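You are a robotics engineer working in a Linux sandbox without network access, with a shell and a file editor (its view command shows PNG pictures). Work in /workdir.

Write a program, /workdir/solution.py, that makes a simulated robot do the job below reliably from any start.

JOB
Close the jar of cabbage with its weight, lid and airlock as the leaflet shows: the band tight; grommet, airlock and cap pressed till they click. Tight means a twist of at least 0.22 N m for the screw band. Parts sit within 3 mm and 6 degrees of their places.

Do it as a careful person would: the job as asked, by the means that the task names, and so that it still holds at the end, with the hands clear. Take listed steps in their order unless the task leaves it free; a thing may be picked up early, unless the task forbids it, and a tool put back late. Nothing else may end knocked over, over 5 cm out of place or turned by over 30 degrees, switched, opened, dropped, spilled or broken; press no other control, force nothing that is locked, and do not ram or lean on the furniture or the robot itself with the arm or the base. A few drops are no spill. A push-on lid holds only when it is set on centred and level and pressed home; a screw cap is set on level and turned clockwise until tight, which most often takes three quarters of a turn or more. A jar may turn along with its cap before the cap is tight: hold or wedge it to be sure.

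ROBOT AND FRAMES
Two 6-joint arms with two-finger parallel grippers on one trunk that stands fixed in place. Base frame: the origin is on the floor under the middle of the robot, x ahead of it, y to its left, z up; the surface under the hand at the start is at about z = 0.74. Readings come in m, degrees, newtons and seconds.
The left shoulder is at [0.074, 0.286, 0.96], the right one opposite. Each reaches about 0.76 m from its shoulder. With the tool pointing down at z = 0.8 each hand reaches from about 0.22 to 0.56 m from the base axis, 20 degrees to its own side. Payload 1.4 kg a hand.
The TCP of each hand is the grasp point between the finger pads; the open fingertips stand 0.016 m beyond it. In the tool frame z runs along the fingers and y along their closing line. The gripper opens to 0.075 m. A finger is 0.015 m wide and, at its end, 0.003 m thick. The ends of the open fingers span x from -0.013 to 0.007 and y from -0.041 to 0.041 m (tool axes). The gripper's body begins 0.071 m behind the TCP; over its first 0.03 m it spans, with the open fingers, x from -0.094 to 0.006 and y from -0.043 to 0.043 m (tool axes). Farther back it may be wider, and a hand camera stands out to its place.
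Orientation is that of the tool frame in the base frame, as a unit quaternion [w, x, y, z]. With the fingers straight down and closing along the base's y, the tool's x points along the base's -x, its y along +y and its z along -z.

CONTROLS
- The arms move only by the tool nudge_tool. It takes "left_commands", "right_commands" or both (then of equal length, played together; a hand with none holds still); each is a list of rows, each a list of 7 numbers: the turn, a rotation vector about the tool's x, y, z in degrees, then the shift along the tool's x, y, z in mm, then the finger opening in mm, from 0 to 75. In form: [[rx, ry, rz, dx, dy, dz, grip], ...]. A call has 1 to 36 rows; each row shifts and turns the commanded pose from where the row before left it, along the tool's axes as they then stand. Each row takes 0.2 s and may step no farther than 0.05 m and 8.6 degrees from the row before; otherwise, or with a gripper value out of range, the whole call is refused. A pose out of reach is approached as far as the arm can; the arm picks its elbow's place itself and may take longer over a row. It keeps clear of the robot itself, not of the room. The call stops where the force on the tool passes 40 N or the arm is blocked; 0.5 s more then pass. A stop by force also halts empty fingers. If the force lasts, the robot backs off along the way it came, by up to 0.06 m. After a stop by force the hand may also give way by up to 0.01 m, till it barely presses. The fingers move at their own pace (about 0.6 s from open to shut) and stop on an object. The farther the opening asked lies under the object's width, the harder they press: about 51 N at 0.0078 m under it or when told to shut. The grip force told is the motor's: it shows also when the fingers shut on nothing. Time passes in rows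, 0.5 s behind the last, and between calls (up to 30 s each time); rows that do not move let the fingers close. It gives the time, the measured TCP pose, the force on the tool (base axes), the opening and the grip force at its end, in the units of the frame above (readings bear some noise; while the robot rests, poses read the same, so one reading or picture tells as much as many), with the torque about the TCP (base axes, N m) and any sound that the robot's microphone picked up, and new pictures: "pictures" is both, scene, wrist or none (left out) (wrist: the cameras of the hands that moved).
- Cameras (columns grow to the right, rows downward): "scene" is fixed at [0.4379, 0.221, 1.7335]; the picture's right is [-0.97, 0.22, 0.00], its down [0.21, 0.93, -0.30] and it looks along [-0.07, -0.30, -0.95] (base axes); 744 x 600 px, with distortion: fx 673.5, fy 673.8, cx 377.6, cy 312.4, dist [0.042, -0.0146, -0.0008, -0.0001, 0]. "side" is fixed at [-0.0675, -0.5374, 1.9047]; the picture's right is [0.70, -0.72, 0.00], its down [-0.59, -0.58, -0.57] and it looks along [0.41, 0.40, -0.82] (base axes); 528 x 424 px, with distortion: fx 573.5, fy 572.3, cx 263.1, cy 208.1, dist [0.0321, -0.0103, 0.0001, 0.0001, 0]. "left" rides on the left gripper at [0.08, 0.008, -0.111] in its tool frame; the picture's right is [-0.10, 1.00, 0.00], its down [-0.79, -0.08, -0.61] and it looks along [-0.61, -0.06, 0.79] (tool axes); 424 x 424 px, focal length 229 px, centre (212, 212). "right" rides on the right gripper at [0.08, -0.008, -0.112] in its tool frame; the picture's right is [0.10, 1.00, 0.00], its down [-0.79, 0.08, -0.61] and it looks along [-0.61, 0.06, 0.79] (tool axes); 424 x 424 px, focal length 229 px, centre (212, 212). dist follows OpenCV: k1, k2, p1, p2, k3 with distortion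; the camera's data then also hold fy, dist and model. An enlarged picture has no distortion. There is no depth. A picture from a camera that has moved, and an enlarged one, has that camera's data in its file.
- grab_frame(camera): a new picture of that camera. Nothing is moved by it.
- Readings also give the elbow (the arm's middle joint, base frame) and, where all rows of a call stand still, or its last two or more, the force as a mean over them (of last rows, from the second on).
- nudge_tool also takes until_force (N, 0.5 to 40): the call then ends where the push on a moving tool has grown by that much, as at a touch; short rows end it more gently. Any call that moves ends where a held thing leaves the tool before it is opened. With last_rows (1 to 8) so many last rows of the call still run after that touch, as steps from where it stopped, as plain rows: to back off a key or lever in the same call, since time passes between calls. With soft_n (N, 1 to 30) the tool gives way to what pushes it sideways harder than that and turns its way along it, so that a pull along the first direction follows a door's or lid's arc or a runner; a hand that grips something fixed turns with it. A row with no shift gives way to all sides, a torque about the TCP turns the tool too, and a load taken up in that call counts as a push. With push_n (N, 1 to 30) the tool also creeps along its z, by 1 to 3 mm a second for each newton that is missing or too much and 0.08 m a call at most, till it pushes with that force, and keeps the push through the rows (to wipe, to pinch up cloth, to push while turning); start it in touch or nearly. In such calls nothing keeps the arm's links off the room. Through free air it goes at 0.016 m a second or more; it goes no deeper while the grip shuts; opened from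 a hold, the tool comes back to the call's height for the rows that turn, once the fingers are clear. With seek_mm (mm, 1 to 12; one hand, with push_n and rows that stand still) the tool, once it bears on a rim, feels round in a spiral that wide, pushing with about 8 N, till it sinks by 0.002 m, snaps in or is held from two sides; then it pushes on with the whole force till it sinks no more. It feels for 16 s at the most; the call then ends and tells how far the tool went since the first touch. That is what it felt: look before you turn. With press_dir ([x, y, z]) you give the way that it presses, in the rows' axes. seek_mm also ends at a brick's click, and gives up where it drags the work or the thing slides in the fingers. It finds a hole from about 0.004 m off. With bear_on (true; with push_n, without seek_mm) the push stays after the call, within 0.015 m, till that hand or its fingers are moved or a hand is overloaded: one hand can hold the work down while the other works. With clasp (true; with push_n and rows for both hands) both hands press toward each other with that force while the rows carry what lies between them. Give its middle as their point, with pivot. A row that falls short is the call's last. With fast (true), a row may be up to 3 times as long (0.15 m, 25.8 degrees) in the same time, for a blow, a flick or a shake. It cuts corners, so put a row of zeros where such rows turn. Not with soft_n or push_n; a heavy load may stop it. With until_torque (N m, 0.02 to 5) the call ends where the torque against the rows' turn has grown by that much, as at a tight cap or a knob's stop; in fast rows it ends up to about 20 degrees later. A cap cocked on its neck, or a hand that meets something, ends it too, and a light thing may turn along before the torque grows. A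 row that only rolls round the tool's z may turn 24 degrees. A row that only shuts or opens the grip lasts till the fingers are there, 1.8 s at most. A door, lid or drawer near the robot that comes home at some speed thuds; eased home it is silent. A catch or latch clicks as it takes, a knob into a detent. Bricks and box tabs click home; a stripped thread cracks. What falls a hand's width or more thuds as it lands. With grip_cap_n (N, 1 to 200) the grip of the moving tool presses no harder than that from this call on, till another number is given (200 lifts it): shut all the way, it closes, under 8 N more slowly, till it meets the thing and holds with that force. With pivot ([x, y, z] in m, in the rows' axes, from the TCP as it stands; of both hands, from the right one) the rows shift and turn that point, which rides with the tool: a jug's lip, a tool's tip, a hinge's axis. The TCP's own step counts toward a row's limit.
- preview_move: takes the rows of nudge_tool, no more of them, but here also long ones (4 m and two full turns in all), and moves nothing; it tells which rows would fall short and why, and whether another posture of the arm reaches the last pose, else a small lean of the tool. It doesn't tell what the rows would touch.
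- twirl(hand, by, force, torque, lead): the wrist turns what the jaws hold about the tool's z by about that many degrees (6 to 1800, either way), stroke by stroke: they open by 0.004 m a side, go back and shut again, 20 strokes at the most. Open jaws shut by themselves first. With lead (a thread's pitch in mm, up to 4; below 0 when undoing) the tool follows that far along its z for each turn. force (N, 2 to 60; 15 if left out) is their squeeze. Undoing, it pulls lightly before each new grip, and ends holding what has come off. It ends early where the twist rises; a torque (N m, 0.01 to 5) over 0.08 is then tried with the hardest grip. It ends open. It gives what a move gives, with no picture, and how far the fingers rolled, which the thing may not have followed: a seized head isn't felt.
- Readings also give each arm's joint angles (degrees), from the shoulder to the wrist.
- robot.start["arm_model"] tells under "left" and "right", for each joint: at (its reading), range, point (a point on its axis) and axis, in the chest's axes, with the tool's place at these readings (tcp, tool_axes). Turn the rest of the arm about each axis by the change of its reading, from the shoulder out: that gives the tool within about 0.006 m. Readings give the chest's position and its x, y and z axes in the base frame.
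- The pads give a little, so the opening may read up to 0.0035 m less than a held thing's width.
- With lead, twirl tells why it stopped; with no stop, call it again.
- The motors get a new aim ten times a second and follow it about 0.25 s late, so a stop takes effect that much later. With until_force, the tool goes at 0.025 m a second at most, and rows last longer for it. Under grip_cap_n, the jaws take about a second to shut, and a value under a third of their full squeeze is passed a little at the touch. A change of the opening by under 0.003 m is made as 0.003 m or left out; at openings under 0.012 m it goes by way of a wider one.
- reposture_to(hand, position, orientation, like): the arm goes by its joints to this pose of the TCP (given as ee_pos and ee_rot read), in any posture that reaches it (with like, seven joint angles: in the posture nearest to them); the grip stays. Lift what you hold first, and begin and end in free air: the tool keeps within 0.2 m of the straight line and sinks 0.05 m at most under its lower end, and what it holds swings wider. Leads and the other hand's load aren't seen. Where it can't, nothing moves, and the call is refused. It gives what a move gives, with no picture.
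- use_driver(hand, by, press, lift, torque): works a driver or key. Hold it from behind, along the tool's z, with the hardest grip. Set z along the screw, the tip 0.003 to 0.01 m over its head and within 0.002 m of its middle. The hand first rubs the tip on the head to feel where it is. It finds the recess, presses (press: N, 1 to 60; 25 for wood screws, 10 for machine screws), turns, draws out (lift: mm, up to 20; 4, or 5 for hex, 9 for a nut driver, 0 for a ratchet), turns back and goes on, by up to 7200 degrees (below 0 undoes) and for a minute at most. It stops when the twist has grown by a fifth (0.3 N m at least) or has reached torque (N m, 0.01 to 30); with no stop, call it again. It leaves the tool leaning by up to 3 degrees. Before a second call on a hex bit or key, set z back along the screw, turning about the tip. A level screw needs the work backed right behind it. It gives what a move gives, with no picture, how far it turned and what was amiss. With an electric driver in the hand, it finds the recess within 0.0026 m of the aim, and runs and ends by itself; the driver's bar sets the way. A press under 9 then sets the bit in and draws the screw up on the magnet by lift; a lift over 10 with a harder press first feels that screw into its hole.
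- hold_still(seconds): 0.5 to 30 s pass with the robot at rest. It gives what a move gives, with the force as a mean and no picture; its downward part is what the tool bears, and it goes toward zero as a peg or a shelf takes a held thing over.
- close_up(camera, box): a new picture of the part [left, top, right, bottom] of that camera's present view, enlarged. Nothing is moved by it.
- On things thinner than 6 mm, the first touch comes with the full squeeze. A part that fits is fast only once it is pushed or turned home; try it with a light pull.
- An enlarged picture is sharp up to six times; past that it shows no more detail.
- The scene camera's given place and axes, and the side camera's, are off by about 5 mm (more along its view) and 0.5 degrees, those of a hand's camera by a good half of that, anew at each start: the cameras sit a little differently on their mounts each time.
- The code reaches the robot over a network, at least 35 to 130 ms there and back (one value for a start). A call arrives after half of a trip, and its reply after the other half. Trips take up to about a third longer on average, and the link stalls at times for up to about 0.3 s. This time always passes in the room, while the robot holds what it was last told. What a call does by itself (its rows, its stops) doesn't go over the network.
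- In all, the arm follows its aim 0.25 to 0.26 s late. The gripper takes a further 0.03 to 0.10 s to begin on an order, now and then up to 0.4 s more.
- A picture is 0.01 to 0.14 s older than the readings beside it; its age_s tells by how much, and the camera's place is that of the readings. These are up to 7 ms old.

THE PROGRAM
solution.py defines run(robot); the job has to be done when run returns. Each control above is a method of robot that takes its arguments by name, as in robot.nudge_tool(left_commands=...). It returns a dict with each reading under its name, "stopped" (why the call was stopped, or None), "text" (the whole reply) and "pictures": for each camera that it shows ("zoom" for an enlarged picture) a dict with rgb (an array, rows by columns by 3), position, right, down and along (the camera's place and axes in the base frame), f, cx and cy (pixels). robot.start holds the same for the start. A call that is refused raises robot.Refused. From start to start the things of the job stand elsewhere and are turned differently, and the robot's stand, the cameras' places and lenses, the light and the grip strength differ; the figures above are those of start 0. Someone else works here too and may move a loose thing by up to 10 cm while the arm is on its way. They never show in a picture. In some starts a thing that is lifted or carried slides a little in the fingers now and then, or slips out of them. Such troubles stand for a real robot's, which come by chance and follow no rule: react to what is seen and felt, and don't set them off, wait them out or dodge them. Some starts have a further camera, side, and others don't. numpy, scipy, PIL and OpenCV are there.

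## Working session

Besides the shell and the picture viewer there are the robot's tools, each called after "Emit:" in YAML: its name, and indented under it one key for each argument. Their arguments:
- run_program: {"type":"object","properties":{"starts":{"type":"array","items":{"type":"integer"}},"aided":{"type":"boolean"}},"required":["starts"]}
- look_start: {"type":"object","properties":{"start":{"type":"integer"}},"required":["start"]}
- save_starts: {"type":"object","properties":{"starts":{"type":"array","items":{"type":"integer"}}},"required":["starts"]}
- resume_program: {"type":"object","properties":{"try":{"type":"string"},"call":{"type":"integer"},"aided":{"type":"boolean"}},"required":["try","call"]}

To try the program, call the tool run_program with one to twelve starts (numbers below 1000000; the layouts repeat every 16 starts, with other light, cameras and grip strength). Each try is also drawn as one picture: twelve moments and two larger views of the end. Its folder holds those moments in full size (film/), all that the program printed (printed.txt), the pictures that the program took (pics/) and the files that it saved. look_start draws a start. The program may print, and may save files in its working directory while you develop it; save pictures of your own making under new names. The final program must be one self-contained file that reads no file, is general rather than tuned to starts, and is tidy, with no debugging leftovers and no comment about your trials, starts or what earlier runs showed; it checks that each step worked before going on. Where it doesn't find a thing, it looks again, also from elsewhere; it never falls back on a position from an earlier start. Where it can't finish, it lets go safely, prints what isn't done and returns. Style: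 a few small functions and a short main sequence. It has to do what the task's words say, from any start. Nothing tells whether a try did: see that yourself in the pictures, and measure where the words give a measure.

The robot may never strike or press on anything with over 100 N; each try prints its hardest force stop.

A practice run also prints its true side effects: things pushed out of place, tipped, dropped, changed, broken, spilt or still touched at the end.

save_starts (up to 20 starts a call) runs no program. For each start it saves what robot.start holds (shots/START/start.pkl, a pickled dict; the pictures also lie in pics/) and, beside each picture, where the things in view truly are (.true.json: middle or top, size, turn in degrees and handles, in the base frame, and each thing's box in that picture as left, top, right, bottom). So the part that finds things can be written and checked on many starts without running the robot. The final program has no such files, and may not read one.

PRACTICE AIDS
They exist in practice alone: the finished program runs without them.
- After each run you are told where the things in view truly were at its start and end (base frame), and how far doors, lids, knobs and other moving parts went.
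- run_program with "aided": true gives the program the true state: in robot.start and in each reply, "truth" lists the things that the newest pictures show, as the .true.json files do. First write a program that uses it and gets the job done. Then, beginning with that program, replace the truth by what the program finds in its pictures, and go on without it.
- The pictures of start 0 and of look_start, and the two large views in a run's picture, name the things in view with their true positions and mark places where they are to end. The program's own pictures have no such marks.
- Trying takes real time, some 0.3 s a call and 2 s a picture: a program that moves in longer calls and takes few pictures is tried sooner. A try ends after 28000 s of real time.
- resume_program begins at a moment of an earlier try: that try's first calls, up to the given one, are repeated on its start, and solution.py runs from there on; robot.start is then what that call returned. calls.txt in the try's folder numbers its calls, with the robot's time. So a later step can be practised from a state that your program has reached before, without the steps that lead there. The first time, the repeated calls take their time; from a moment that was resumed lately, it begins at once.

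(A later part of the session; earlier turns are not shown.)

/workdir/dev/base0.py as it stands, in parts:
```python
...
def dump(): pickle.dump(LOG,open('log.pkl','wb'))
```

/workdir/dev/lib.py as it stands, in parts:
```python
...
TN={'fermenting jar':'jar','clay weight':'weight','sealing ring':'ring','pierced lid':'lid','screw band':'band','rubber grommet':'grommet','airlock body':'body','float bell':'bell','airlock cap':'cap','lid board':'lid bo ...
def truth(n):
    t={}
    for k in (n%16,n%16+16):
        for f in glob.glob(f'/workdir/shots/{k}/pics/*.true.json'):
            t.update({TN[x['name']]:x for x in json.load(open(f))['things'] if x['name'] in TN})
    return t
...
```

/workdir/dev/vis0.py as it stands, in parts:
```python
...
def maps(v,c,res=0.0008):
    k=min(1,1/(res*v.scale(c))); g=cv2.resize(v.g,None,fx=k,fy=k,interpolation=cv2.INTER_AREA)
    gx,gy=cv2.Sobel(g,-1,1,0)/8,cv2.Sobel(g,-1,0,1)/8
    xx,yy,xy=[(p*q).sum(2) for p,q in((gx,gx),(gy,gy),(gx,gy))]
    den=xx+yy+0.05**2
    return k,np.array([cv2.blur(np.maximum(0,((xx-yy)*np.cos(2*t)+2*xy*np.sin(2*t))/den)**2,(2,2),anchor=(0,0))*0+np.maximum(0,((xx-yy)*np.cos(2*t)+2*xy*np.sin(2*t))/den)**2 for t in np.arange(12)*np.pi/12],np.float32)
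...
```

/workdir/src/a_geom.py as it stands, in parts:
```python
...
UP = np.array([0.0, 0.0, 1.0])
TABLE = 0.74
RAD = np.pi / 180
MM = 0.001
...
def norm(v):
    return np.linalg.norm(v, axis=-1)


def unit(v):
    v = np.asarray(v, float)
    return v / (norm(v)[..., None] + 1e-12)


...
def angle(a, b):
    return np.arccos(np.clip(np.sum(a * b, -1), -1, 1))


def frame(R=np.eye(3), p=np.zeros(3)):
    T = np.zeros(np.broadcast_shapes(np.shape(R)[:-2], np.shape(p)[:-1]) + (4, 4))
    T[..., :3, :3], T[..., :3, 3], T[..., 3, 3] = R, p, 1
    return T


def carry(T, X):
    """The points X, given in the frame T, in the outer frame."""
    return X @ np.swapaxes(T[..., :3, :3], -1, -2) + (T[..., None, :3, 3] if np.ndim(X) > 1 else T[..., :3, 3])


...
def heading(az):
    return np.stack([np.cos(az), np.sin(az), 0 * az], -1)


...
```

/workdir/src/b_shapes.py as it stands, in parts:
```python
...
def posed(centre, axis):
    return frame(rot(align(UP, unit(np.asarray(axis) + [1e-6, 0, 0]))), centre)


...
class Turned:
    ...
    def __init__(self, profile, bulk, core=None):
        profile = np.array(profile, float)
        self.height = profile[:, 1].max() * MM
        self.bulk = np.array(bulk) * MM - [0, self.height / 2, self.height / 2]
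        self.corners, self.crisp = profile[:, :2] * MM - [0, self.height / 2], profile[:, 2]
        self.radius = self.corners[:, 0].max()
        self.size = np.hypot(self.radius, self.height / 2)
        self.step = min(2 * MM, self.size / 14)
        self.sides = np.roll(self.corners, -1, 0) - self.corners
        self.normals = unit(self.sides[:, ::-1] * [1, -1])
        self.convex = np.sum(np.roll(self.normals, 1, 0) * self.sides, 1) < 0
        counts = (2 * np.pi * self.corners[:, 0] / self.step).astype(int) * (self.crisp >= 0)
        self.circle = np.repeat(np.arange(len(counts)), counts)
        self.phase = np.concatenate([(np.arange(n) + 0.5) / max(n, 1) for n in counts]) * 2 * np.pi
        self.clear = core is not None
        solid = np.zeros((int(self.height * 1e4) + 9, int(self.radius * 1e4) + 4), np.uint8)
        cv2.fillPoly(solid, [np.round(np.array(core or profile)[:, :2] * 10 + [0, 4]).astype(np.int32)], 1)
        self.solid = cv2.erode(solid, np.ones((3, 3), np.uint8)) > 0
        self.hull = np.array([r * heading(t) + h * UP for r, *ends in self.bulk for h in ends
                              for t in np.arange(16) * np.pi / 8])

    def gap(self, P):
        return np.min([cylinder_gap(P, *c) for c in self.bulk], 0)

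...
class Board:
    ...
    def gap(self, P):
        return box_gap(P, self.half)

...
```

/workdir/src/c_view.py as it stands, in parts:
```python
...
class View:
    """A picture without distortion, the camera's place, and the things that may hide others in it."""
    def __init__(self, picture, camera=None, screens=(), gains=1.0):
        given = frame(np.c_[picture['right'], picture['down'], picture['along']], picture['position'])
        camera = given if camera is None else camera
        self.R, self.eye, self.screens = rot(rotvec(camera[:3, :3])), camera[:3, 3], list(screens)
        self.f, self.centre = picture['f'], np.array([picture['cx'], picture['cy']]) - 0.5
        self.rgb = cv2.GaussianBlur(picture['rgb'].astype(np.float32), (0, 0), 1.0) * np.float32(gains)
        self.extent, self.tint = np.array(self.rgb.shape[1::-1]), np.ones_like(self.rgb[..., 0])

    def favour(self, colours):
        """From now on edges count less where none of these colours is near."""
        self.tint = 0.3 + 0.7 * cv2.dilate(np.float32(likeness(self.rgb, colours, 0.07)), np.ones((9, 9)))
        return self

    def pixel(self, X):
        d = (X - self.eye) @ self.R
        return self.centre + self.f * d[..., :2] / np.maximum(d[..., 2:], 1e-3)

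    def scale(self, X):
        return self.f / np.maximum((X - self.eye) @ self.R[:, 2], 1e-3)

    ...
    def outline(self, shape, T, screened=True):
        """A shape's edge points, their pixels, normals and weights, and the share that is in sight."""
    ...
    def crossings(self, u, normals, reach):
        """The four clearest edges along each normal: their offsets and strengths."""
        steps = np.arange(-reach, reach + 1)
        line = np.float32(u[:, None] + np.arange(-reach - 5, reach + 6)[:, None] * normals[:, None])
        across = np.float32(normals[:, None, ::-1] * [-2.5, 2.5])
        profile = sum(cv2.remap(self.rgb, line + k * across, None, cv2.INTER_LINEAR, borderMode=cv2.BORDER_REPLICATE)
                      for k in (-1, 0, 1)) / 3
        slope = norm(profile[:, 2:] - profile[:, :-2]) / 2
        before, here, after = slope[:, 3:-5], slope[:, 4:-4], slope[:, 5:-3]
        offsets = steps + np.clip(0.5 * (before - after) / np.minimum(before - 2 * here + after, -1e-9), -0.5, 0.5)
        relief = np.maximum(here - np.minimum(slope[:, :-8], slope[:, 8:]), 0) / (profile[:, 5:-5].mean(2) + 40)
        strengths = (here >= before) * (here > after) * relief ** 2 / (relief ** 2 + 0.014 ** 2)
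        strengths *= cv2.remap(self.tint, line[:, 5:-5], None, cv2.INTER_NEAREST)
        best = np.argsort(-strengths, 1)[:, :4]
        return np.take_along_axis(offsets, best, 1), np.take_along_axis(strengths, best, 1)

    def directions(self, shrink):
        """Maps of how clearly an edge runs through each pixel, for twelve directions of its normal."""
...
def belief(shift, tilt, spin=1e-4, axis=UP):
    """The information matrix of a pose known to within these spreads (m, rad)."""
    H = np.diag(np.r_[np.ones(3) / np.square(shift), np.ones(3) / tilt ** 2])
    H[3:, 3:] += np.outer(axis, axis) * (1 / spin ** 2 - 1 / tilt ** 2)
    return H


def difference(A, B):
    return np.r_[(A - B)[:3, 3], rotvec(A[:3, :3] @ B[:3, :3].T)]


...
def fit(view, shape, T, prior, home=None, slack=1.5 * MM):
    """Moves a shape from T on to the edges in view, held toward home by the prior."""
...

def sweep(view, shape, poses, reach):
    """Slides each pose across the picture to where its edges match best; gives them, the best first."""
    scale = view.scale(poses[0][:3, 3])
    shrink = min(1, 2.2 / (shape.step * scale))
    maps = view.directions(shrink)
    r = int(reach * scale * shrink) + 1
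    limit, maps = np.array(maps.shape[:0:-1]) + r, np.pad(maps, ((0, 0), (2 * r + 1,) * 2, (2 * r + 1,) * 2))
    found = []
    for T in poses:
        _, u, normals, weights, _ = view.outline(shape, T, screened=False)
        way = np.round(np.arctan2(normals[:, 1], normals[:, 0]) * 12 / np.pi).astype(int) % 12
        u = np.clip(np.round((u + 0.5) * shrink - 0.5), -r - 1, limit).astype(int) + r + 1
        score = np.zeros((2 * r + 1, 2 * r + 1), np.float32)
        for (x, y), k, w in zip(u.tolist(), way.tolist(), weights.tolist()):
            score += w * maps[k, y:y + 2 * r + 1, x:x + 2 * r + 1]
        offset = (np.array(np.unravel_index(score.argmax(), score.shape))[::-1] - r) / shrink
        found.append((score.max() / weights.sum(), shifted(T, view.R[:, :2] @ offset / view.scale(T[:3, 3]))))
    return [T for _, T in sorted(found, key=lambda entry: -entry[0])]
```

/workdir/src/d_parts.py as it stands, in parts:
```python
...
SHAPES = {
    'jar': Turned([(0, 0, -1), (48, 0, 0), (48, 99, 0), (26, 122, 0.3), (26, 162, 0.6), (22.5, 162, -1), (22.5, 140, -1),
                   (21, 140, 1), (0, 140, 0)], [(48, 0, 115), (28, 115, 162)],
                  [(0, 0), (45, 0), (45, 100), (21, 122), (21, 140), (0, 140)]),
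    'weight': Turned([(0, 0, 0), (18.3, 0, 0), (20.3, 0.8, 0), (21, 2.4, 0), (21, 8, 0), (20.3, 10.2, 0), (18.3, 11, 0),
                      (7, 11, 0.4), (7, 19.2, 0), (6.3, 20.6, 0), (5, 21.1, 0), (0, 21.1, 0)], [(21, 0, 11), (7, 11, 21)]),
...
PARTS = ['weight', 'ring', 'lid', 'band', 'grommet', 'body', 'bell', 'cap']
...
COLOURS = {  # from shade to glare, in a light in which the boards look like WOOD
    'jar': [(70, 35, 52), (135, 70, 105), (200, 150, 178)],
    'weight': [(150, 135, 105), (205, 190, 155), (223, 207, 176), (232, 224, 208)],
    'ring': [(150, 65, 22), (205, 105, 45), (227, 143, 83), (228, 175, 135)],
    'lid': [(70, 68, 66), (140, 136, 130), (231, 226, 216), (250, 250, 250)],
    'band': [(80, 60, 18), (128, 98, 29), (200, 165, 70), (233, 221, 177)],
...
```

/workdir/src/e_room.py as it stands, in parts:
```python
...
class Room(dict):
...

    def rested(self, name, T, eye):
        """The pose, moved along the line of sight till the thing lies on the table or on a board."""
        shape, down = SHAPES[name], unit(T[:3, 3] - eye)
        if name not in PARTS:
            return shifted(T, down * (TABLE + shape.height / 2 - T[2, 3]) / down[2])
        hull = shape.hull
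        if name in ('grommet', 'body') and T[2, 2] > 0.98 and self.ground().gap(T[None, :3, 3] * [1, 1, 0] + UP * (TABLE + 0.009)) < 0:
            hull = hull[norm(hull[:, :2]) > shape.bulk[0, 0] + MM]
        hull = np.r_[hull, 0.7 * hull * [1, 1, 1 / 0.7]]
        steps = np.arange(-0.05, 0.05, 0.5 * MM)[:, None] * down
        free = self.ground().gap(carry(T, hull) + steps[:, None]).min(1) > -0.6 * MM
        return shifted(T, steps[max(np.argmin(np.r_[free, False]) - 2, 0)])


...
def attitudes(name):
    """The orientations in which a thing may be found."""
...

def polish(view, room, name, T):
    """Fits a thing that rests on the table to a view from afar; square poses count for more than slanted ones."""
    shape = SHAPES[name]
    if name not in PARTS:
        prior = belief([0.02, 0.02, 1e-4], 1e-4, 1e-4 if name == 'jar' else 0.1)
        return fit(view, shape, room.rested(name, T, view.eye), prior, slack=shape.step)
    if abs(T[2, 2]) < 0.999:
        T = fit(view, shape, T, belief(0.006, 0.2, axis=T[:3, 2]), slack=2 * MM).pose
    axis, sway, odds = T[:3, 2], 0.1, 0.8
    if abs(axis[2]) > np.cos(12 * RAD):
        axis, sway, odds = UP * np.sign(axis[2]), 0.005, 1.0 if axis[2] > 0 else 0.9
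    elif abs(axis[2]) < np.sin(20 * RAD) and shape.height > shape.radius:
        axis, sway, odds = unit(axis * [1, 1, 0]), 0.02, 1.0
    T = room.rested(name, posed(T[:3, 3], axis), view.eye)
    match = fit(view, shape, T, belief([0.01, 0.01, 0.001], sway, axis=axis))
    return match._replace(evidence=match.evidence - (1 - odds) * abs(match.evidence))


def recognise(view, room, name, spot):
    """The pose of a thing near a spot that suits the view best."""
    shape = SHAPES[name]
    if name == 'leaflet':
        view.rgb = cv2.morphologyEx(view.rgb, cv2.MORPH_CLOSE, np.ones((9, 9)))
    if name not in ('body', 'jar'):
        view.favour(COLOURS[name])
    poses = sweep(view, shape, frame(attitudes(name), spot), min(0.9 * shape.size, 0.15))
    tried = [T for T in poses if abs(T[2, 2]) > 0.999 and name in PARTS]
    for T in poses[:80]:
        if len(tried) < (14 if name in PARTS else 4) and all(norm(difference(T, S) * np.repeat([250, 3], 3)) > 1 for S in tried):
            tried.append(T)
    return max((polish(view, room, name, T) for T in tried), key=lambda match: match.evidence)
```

View /tmp/m.png

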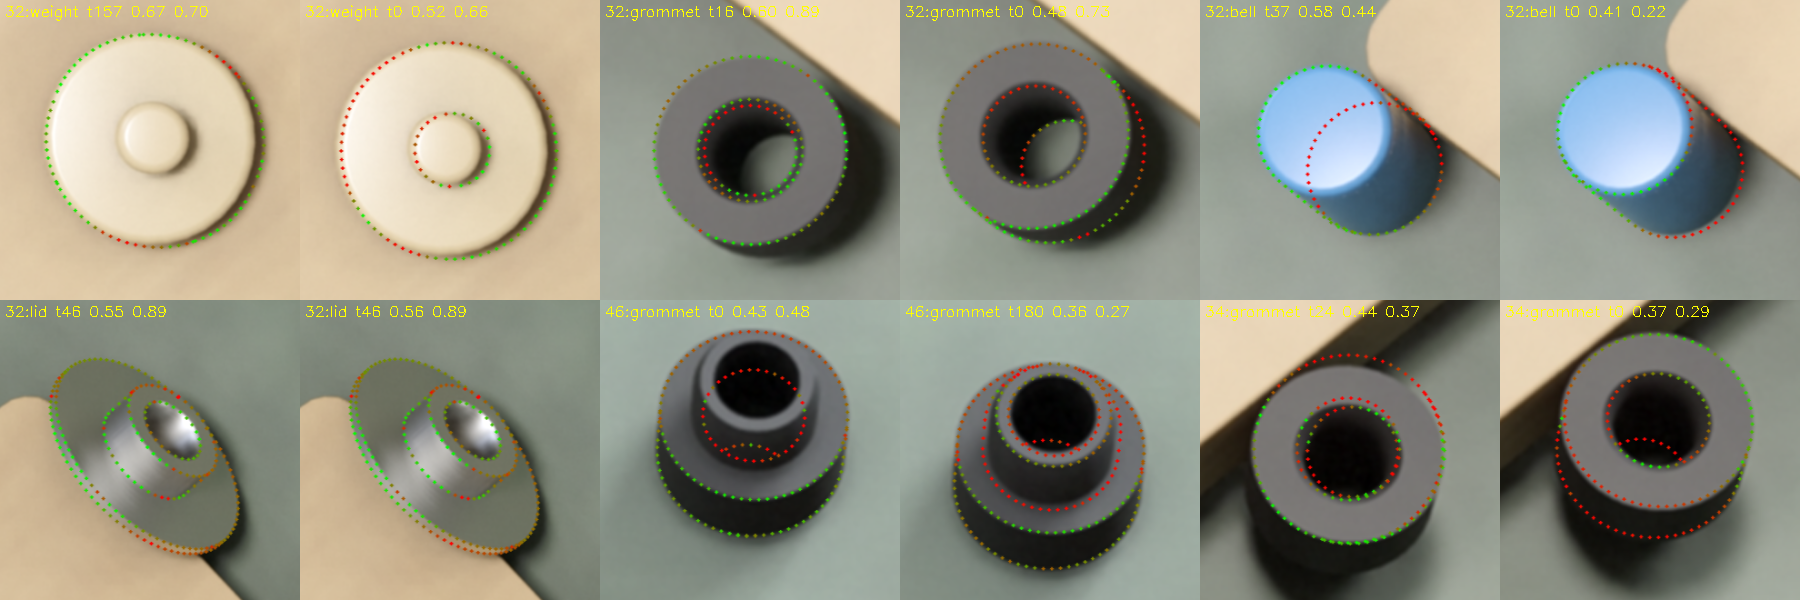

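```bash
cd /workdir; cat >> dev/lib.py <<'E'
def sub(f,a,b):
    s=open(f).read();assert a in s,(f,a);open(f,'w').write(s.replace(a,b))
def dots(v,sh,T,crop=1.25,size=330,more=()):
    z=size/(2*crop*sh.size*v.scale(T[:3,3]));c=v.pixel(T[:3,3]);A=np.array([[z,0,size/2-c[0]*z],[0,z,size/2-c[1]*z]])
    im=cv2.warpAffine(np.clip(255*(v.rgb/255)**.8,0,255).astype(np.uint8),A,(size,size),flags=cv2.INTER_CUBIC)
    for sh,T in [(sh,T),*more]:
      X,u,n,w,_=v.outline(sh,T)
      if len(X)==0: continue
      sp=max(.13*sh.step*v.scale(T[:3,3]),1);o,s=v.crossings(u,n,int(2.5*sp)+2);m=(s*np.exp(-.5*(o/sp)**2)).max(1)
      for p,k in zip(u@A[:,:2].T+A[:,2],m): cv2.circle(im,tuple(np.round(p*16).astype(int)),20,(int(255*(1-k)),int(255*k),0),-1,cv2.LINE_AA,4)
    return im
E
cat > dev/ed.py <<'E'
def sub(f,a,b):
    f='/workdir/'+f;s=open(f).read();assert a in s,(f,a);open(f,'w').write(s.replace(a,b))
def cut(f,a,b,new):
    f='/workdir/'+f;s=open(f).read();i=s.index(a);j=s.index(b,i+1) if b else len(s);open(f,'w').write(s[:i]+new+s[j:])
E
python3 - <<'E'
exec(open('/workdir/dev/ed.py').read())
f='src/c_view.py'
sub(f,"        strengths *= cv2.remap(self.tint, line[:, 5:-5], None, cv2.INTER_NEAREST)\n","")
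sub(f,"def sweep(view, shape, poses, reach):","def sweep(view, shape, poses, reach, grain=0.45):")
sub(f,"shrink = min(1, 2.2 / (shape.step * scale))","shrink = round(min(1, 1 / (grain * shape.step * scale)), 2)")
sub(f,"maps = view.directions(shrink)","maps = view.maps[shrink] = view.maps[shrink] if shrink in view.maps else view.directions(shrink)")
sub(f,"self.extent, self.tint = np.array(self.rgb.shape[1::-1]), np.ones_like(self.rgb[..., 0])","self.extent, self.tint, self.maps = np.array(self.rgb.shape[1::-1]), np.ones_like(self.rgb[..., 0]), {}")
sub(f,"self.tint = 0.3 + 0.7 *","self.maps, self.tint = {}, 0.4 + 0.6 *")
sub('src/d_parts.py',"WOOD = ","""RESTS = {'weight': [0, 143, 180], 'ring': [0, 180], 'lid': [0, 180], 'band': [0, 90, 180], 'grommet': [0, 63, 90, 180],
         'body': [0, 90, 180], 'bell': [0, 90, 180], 'cap': [0, 90, 180]}  # tilts at which they lie on the flat
WOOD = """)
f='src/e_room.py'
cut(f,'def polish',None,'''def polish(view, room, name, T):
    """Fits a part that rests on the table to a view from afar, and marks down poses in which it would hardly stay."""
    shape = SHAPES[name]
    if abs(T[2, 2]) < 0.999:
        T = fit(view, shape, T, belief(0.006, 0.2, axis=T[:3, 2]), slack=2 * MM).pose
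    axis, sway, tilt = T[:3, 2], 0.1, angle(T[:3, 2], UP) / RAD
    rest = min(RESTS[name], key=lambda r: abs(r - tilt))
    if abs(rest - tilt) < 13:
        axis, sway = unit(axis * [1, 1, 0]) * np.sin(rest * RAD) + UP * np.cos(rest * RAD), 0.02 if rest % 180 else 0.005
    T = sweep(view, shape, [room.rested(name, posed(T[:3, 3], axis), view.eye)], 2 * MM, 0.2)[0]
    match = fit(view, shape, T, belief([0.01, 0.01, 0.001], sway, axis=axis), slack=0.8 * MM)
    if sway < 0.1:
        odds = 0.9 if rest > 90 else 1.0
    else:
        odds = 0.8 if room.props(name, match.pose) > 1 else 0.4
    return match._replace(evidence=match.evidence - (1 - odds) * abs(match.evidence))


def recognise(view, room, name, spot):
    """The pose of a thing near a spot that suits the view best."""
    shape = SHAPES[name]
    if name == 'leaflet':
        view.rgb = cv2.morphologyEx(view.rgb, cv2.MORPH_CLOSE, np.ones((9, 9)))
    if name not in ('body', 'jar'):
        view.favour(COLOURS[name])
    poses = sweep(view, shape, frame(attitudes(name), spot), min(0.9 * shape.size, 0.15))
    tried = [T for T in poses if abs(T[2, 2]) > 0.999 and name in PARTS]
    for T in poses[:80]:
        if len(tried) < (14 if name in PARTS else 4) and all(norm(difference(T, S) * np.repeat([250, 3], 3)) > 1 for S in tried):
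            tried.append(T)
    if name in PARTS:
        matches = [polish(view, room, name, T) for T in tried]
    else:
        prior = belief([0.02, 0.02, 1e-4], 1e-4, 1e-4 if name == 'jar' else 0.1)
        matches = [fit(view, shape, room.rested(name, T, view.eye), prior, slack=shape.step) for T in tried]
    return max(matches, key=lambda match: match.evidence)


''')
sub(f,'''    def rested(''','''    def props(self, name, T):
        """How many other things a part touches, the table counted in."""
        P = carry(T, SHAPES[name].hull)
        gaps = [SHAPES[other].gap(carry(np.linalg.inv(S), P)) for other, S in self.items() if other != name]
        return sum(gap.min() < 4 * MM for gap in gaps + [P[:, 2] - TABLE])

    def rested(''')
sub(f,"        hull = np.r_[hull, 0.7 * hull * [1, 1, 1 / 0.7]]\n","")
sub('src/b_shapes.py','''np.array([r * heading(t) + h * UP for r, *ends in self.bulk for h in ends
                              for t in np.arange(16) * np.pi / 8])''','''np.array([k * r * heading(t) + h * UP for r, *ends in self.bulk for h in ends
                              for k in (1, 0.75) for t in np.arange(16) * np.pi / 8])''')
E
cat > dev/obs2.py <<'E'
exec(open('/workdir/dev/lib.py').read())
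out=[]
for d in sorted(glob.glob('/workdir/runs/009_start*')):
    tr=truth(int(d.split('start')[1]))
    for e in pickle.load(open(d+'/log.pkl','rb')):
        n=TN.get(e['tag'])
        if n not in PARTS+['jar'] or e['cam']!='scene' or n not in tr: continue
        v=View(e['pic']);c=np.array(tr[n]['centre']);sh=SHAPES[n];ti=tr[n]['tilt']*RAD
        if n not in('jar','body'): v.favour(COLOURS[n])
        P=[posed(c,np.sin(ti)*heading(p)+np.cos(ti)*UP) for p in np.arange(0,6.28,0.15 if np.sin(ti)>.01 else 7)]
        m=max((fit(v,sh,sweep(v,sh,[T],.002,.2)[0],belief([.01,.01,.003],.01 if len(P)==1 else .05,axis=T[:3,2]),slack=.001) for T in sweep(v,sh,P,0.02)[:4]),key=lambda m:m.evidence)
        out.append([n,'scene',e['pic'],m.pose,m.share,d[-2:]])
old=pickle.load(open('/tmp/obs.pkl','rb'))
pickle.dump(out+[o for o in old if o[1]!='scene'],open('/tmp/obs2.pkl','wb'))
E
python3 dev/obs2.py; OBS=/tmp/obs2.pkl python3 dev/bundle.py weight ring lid band grommet body bell cap
```

```text
weight 24 0.72 0.75 r5>5.01(0.51) r6.3>6.39(0.25) r7>7.01(0.04) r18.3>18.61(0.41) r20.3>20.05(0.17) h0.8>0.62(0.20) h2.4>2.02(0.22) h8>9.44(0.24) h10.2>10.84(0.21) h11>11.34(0.17) h19.2>19.79(0.32) h20.6>20.92(0.25) h21.1>21.49(0.17) hit [0.  0.7 0.9 0.7 0.7 0.9 0.9 0.7 0.7 0.8 1.  0. ]
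ring 24 0.81 0.85 r19>18.99(0.02) r20.7>19.98(0.21) r21.5>21.50(0.71) h5>5.85(0.11) h9>9.87(0.09) hit [0.6 0.8 0.  0.8 0.9 0.8]
lid 24 0.78 0.79 r7.9>8.00(0.03) r12.5>12.50(0.03) r17.5>16.90(0.33) r18>18.00(0.71) h5>5.75(0.17) h7>7.60(0.16) h16>16.66(0.17) hit [0.4 0.7 0.  0.6 0.9 0.7 0.6 0.9]
band 24 0.85 0.85 r21.1>21.08(0.03) r27.5>27.50(0.71) r28>27.87(0.11) r29.2>29.10(0.04) h18>18.20(0.13) h18.3>16.79(0.36) h21>21.12(0.11) hit [0.9 0.8 0.6 0.9 0.9 0.7 0. ]
grommet 24 0.78 0.85 r5>4.61(0.08) r5.6>5.70(0.03) r6.3>6.08(0.08) r7.5>6.95(0.10) h3>2.78(0.51) h8>7.86(0.12) h16.7>16.69(0.14) hit [0.6 0.7 0.7 0.9 0.8 0.9 0.9]
body 24 0.68 0.68 r2.8>2.80(0.07) r3.1>3.00(0.23) r3.8>3.89(0.03) r4.5>4.37(0.06) r12>11.93(0.09) r14.2>14.18(0.04) h1.8>1.85(0.33) h14>13.97(0.12) h20>20.03(0.12) h53.4>53.31(0.36) h56>55.95(0.15) h74>73.83(0.15) hit [0.  0.8 0.7 0.6 0.9 0.7 0.4 0.6 0.  0.6 0.7 0.8 0. ]
bell 24 0.8 0.81 r9>10.69(0.19) r9.6>9.62(0.70) r10.7>10.84(0.05) h30>29.88(0.65) h31.7>31.89(0.14) h32>32.02(0.20) hit [0.6 0.8 0.8 0.8 0.7 0.  0.  0. ]
cap 24 0.87 0.88 r17.5>18.44(0.10) r20.35>20.31(0.04) h9>8.93(0.68) h11>11.02(0.42) h12.1>12.05(0.08) hit [1.  0.9 0.9 0.8 0.  0.  0.1]
```

```bash
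cd /workdir; ls; ls src dev runs; wc -l src/*.py dev/*.py
```

```text
dev
pics
runs
shots
solution.py
src
start0
dev:
bad.py
base0.py
bundle.py
ed.py
ik0.py
kin0.py
lib.py
mont.py
obs.py
obs2.py
p1.py
p2.py
p3.py
s1.py
s1.sh
s2.py
shapes0.py
show.py
t1.py
t2.py
t3.py
t4.py
t5.py
t6.py
t7.py
vis0.py

runs:
002_start13
004_start0
005_start15
005_start2
005_start31
006_start0
006_start1
006_start10
006_start11
006_start14
006_start3
006_start4
006_start5
006_start6
006_start7
006_start8
006_start9
007_start0
007_start16
008_start0
009_start32
009_start33
009_start34
009_start35
009_start36
009_start37
009_start38
009_start39
009_start40
009_start42
009_start43
009_start46

src:
a_geom.py
b_shapes.py
c_view.py
d_parts.py
e_room.py
  138 src/a_geom.py
  147 src/b_shapes.py
  158 src/c_view.py
   45 src/d_parts.py
  127 src/e_room.py
    6 dev/bad.py
   52 dev/base0.py
   28 dev/bundle.py
    4 dev/ed.py
   25 dev/ik0.py
   23 dev/kin0.py
   40 dev/lib.py
   13 dev/mont.py
   13 dev/obs.py
   14 dev/obs2.py
   34 dev/p1.py
   34 dev/p2.py
   17 dev/p3.py
   31 dev/s1.py
   18 dev/s2.py
   25 dev/shapes0.py
    7 dev/show.py
   23 dev/t1.py
    9 dev/t2.py
   35 dev/t3.py
   47 dev/t4.py
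   26 dev/t5.py
   17 dev/t6.py
   54 dev/t7.py
  111 dev/vis0.py
 1321 total
```

```bash
cd /workdir; cat src/a_geom.py src/b_shapes.py
```

```text
"""Closes a jar of cabbage with its weight, lid and airlock, in the leaflet's order."""
from collections import namedtuple

import cv2
import numpy as np
from scipy.optimize import least_squares
from scipy.spatial.transform import Rotation

UP = np.array([0.0, 0.0, 1.0])
TABLE = 0.74
RAD = np.pi / 180
MM = 0.001


class Failed(Exception):
    """A step did not work."""


# ---------------------------------------------------------------- geometry

def norm(v):
    return np.linalg.norm(v, axis=-1)


def unit(v):
    v = np.asarray(v, float)
    return v / (norm(v)[..., None] + 1e-12)


def rot(v):
    v = np.array(v, float)
    return Rotation.from_rotvec(v.reshape(-1, 3)).as_matrix().reshape(v.shape + (3,))


def rotvec(R):
    return Rotation.from_matrix(R).as_rotvec()


def angle(a, b):
    return np.arccos(np.clip(np.sum(a * b, -1), -1, 1))


def frame(R=np.eye(3), p=np.zeros(3)):
    T = np.zeros(np.broadcast_shapes(np.shape(R)[:-2], np.shape(p)[:-1]) + (4, 4))
    T[..., :3, :3], T[..., :3, 3], T[..., 3, 3] = R, p, 1
    return T


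def carry(T, X):
    """The points X, given in the frame T, in the outer frame."""
    return X @ np.swapaxes(T[..., :3, :3], -1, -2) + (T[..., None, :3, 3] if np.ndim(X) > 1 else T[..., :3, 3])


def shifted(T, d):
    return frame(p=d) @ T


def turned(T, v, about):
    return frame(rot(v), about - rot(v) @ about) @ T


def between(A, B, t):
    t = np.asarray(t, float)[..., None]
    return frame(rot(t * rotvec(B[:3, :3] @ A[:3, :3].T)) @ A[:3, :3], A[:3, 3] + t * (B - A)[:3, 3])


def align(a, b):
    """The rotation vector that takes direction a to direction b."""
    return unit(np.cross(a, b)) * angle(a, b)[..., None]


def heading(az):
    return np.stack([np.cos(az), np.sin(az), 0 * az], -1)


def leaning(az, lean):
    """Tool axes with the fingers down, their tips swung by lean toward the heading az."""
    return rot(np.multiply.outer(az, UP)) @ rot(np.multiply.outer(lean, [0, -1, 0])) @ np.diag([-1.0, 1, -1])


# ---------------------------------------------------------------- arm kinematics

SIDES = {'left': 1, 'right': -1}
LIMITS = np.radians([[-140, 140], [-88, 118], [16, 175], [-88, 88], [-88, 88], [-118, 118]])
LINKS = np.array([[0, 0, 0], [0.02, 0, 0], [0, 0, 0.264], [0.245, 0, 0.06], [0.074, 0, 0], [0, 0, 0]])
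AXES = np.eye(3)[[2, 1, 1, 1, 2, 0]]
FLANGE = frame([[0, 0, 1], [0, 1, 0], [-1, 0, 0]], [0.1663, 0, -0.044])


def shoulder(side):
    return np.array([0.06, 0.3 * SIDES[side], 0.96])


def chain(side, q):
    """The frames of the six joints and of the tool."""
    q = q - np.array([0, 0, np.pi / 2, 0, 0, 0])
    frames = [frame(p=shoulder(side))]
    for j in range(6):
        frames.append(frames[-1] @ frame(rot(q[..., j, None] * AXES[j]), LINKS[j]))
    return frames[1:] + [frames[-1] @ FLANGE]


def fk(side, q):
    return chain(side, q)[-1]


def jacobian(side, q):
    *joints, tool = chain(side, q)
    axes = [F[:3, :3] @ a for F, a in zip(joints, AXES)]
    return np.array([np.r_[np.cross(a, (tool - F)[:3, 3]), a] for F, a in zip(joints, axes)]).T


def ik(side, T):
    x, z = T[..., :3, 0], T[..., :3, 2]
    wrist = T[..., :3, 3] - 0.044 * x - 0.1663 * z - shoulder(side)
    az = np.arctan2(wrist[..., 1], wrist[..., 0])
    out, left = heading(az), heading(az + np.pi / 2)
    xo, xl, zo, zl = [np.sum(u * v, -1) for u in (x, z) for v in (out, left)]
    pitch, yaw = np.arctan2(-z[..., 2], zo), np.arcsin(np.clip(zl, -1, 1))
    c, s = np.cos(pitch), np.sin(pitch)
    roll = np.arctan2(xl * np.cos(yaw) - (xo * c - x[..., 2] * s) * np.sin(yaw), -xo * s - x[..., 2] * c)
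    r, h = norm(wrist[..., :2]) - 0.02 - 0.074 * c, wrist[..., 2] + 0.074 * s
    upper, fore = 0.264, np.hypot(0.245, 0.06)
    bend = np.arccos(np.clip((r * r + h * h - upper ** 2 - fore ** 2) / (2 * upper * fore), -1, 1))
    lift = np.arctan2(r, h) - np.arctan2(fore * np.sin(bend), upper + fore * np.cos(bend))
    elbow = bend + np.arctan2(0.06, 0.245)
    return np.stack([az, lift, elbow, pitch - lift - elbow + np.pi / 2, yaw, roll], -1)


def leeway(q):
    """How far the joints are from their nearest limit."""
    return np.minimum(q - LIMITS[:, 0], LIMITS[:, 1] - q).min(-1)


def read_pose(reading, side):
    return frame(Rotation.from_quat(np.roll(reading[side + '_ee_rot'], -1)).as_matrix(), reading[side + '_ee_pos'])


# ---------------------------------------------------------------- shapes

def posed(centre, axis):
    return frame(rot(align(UP, unit(np.asarray(axis) + [1e-6, 0, 0]))), centre)


def cylinder_gap(P, radius, low, high):
    """Signed distance of points from a cylinder about the z axis."""
    r, h = norm(P[..., :2]) - radius, np.abs(P[..., 2] - (low + high) / 2) - (high - low) / 2
    return np.hypot(np.maximum(r, 0), np.maximum(h, 0)) + np.minimum(np.maximum(r, h), 0)


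def box_gap(P, half):
    d = np.abs(P) - half
    return norm(np.maximum(d, 0)) + np.minimum(d.max(-1), 0)


def strokes(corners, step):
    """Points and tangents along a chain of straight lines."""
    X, tangents = [], []
    for a, b in zip(corners[:-1], corners[1:]):
        n = max(1, round(norm(b - a) / step))
        X.append(a + np.outer((np.arange(n) + 0.5) / n, b - a))
        tangents.append(np.tile(unit(b - a), (n, 1)))
    return np.concatenate(X), np.concatenate(tangents)


class Turned:
    """A solid of revolution about z, its origin at half height.

    profile: (radius, height, crispness of the circle there), anticlockwise, in mm.
    bulk: cylinders (radius, from, to) that enclose it. core: its opaque part, if it is see-through.
    """

    def __init__(self, profile, bulk, core=None):
        profile = np.array(profile, float)
        self.height = profile[:, 1].max() * MM
        self.bulk = np.array(bulk) * MM - [0, self.height / 2, self.height / 2]
        self.corners, self.crisp = profile[:, :2] * MM - [0, self.height / 2], profile[:, 2]
        self.radius = self.corners[:, 0].max()
        self.size = np.hypot(self.radius, self.height / 2)
        self.step = min(2 * MM, self.size / 14)
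        self.sides = np.roll(self.corners, -1, 0) - self.corners
        self.normals = unit(self.sides[:, ::-1] * [1, -1])
        self.convex = np.sum(np.roll(self.normals, 1, 0) * self.sides, 1) < 0
        counts = (2 * np.pi * self.corners[:, 0] / self.step).astype(int) * (self.crisp >= 0)
        self.circle = np.repeat(np.arange(len(counts)), counts)
        self.phase = np.concatenate([(np.arange(n) + 0.5) / max(n, 1) for n in counts]) * 2 * np.pi
        self.clear = core is not None
        solid = np.zeros((int(self.height * 1e4) + 9, int(self.radius * 1e4) + 4), np.uint8)
        cv2.fillPoly(solid, [np.round(np.array(core or profile)[:, :2] * 10 + [0, 4]).astype(np.int32)], 1)
        self.solid = cv2.erode(solid, np.ones((3, 3), np.uint8)) > 0
        self.hull = np.array([k * r * heading(t) + h * UP for r, *ends in self.bulk for h in ends
                              for k in (1, 0.75) for t in np.arange(16) * np.pi / 8])

    def gap(self, P):
        return np.min([cylinder_gap(P, *c) for c in self.bulk], 0)

    def contains(self, P):
        rows, columns = self.solid.shape
        return self.solid[np.clip(((P[..., 2] + self.height / 2) * 1e4 + 4.5).astype(int), 0, rows - 1),
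                          np.clip((norm(P[..., :2]) * 1e4 + 0.5).astype(int), 0, columns - 1)]

    def edges(self, eye):
        """The points, tangents and weights of the edges seen from eye."""
        k, az, far = self.circle, np.arctan2(eye[1], eye[0]), norm(eye[:2]) + 1e-9
        out = heading(self.phase + az)
        X = [out * self.corners[k, :1] + UP * self.corners[k, 1:]]
        sight = np.c_[np.sum((eye - X[0]) * out, 1), eye[2] - X[0][:, 2]]
        below, above = np.sum(self.normals[k - 1] * sight, 1), np.sum(self.normals[k] * sight, 1)
        crease = (below > 0) & (above > 0) | self.clear
        weights = [np.where((below * above < 0) & self.convex[k], 1, self.crisp[k] * crease)]
        tangents = [np.cross(UP, out)]
        for n, p, side, crisp in zip(self.normals, self.corners, self.sides, self.crisp):
            cos = (p[0] - n[1] * (eye[2] - p[1]) / n[0]) / far if n[0] > 0.2 and crisp >= 0 else 2
            count = round(norm(side) * far / norm(eye) / self.step)
            for sign in (1, -1) if abs(cos) < 1 and count else ():
                plane = np.array([heading(az + sign * np.arccos(cos)), UP])
                X.append((p + np.outer((np.arange(count) + 0.5) / count, side)) @ plane)
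                tangents.append(np.tile(unit(side) @ plane, (count, 1)))
                weights.append(np.ones(count))
        X, tangents, weights = map(np.concatenate, (X, tangents, weights))
        keep = np.flatnonzero(weights)
        reach = np.r_[0.3, 0.6, np.arange(1, 2000 * self.size, 500 * self.step)] * MM
        keep = keep[~self.contains(X[keep, None] + unit(eye - X[keep])[:, None] * reach[:, None]).any(1)]
        return X[keep], tangents[keep], weights[keep]


class Board:
    """A square wooden board with rounded corners."""
    height = 18 * MM

    def __init__(self, width):
        self.half = np.array([width, width, self.height]) / 2
        self.size, self.step, corner = norm(self.half), 4 * MM, 9 * MM
        outline = [(width / 2 - corner) * 2 ** 0.5 * heading((k + 0.5) * np.pi / 2) + corner * heading((k + t) * np.pi / 2)
                   for k in range(4) for t in (0, 0.33, 0.67, 1)]
        self.outline, self.tangents = strokes(np.array(outline + outline[:1]), self.step)
        self.hull = self.outline + UP * self.height / 2

    def gap(self, P):
        return box_gap(P, self.half)

    def edges(self, eye):
        X, lift = self.outline, UP * self.height / 2
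        near = np.sum((eye - X) * np.cross(self.tangents, UP), 1) > 0.04 * eye[2]
        return (np.r_[X + lift, X[near] - lift], np.r_[self.tangents, self.tangents[near]],
                np.r_[np.ones(len(X)), np.full(near.sum(), 0.5)])


class Leaflet:
    """A sheet that leans back on a prop; its foot runs along y."""
    half = np.array([0.0965, 0.21, 0.1325])
    height, size, step = 2 * half[2], norm(half), 0.01
    hull = np.array([(x, y, z) for x, z in ((-1, -1), (0.39, 1), (1, -1)) for y in (-1, 1)]) * half

    def gap(self, P):
        return np.maximum(box_gap(P, self.half), (P - self.hull[0]) @ unit(np.cross(self.hull[2] - self.hull[0], [0, 1, 0])))

    def edges(self, eye):
        X, tangents = strokes(self.hull[[0, 1, 3, 2, 0]], self.step)
        return X, tangents, np.ones(len(X))


class Fingers:
    """The gripper's fingers in the tool frame, at a given opening."""
    size, step = 0.04, 1.5 * MM

    def __init__(self, opening):
        self.half = opening / 2

    def edges(self, eye):
        lines = [[(6.08, 0.3, 15.93), (6.08, 2.44, 15.93), (6.17, 7.52, -12.41), (6.47, 15.63, -32.31)],
                 [(-4.49, 0, 15.75), (-26.2, 0.46, -8.05)]]
        parts = [strokes((np.array(line) * MM + [0, self.half, 0]) * [1, s, 1], self.step)
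                 for line in lines for s in (1, -1)]
        X, tangents = map(np.concatenate, zip(*parts))
        return X, tangents, np.ones(len(X))

    def contains(self, P, margin=0.7):
        x, y, z = P[..., 0] / MM, (np.abs(P[..., 1]) - self.half) / MM, P[..., 2] / MM
        back = np.interp(z, [-56, -8, 16], [-105, -26, -4.5])
        thick = np.interp(z, [-56, -32, -12, 16], [25, 15.6, 7.5, 2.5])
        finger = (y > -margin) & (y < thick + margin) & (z < 16 + margin) & (x > back - margin)
        return (x < 6.2 + margin) & (finger | (z < -68) & (np.abs(P[..., 1]) < 0.045))
```

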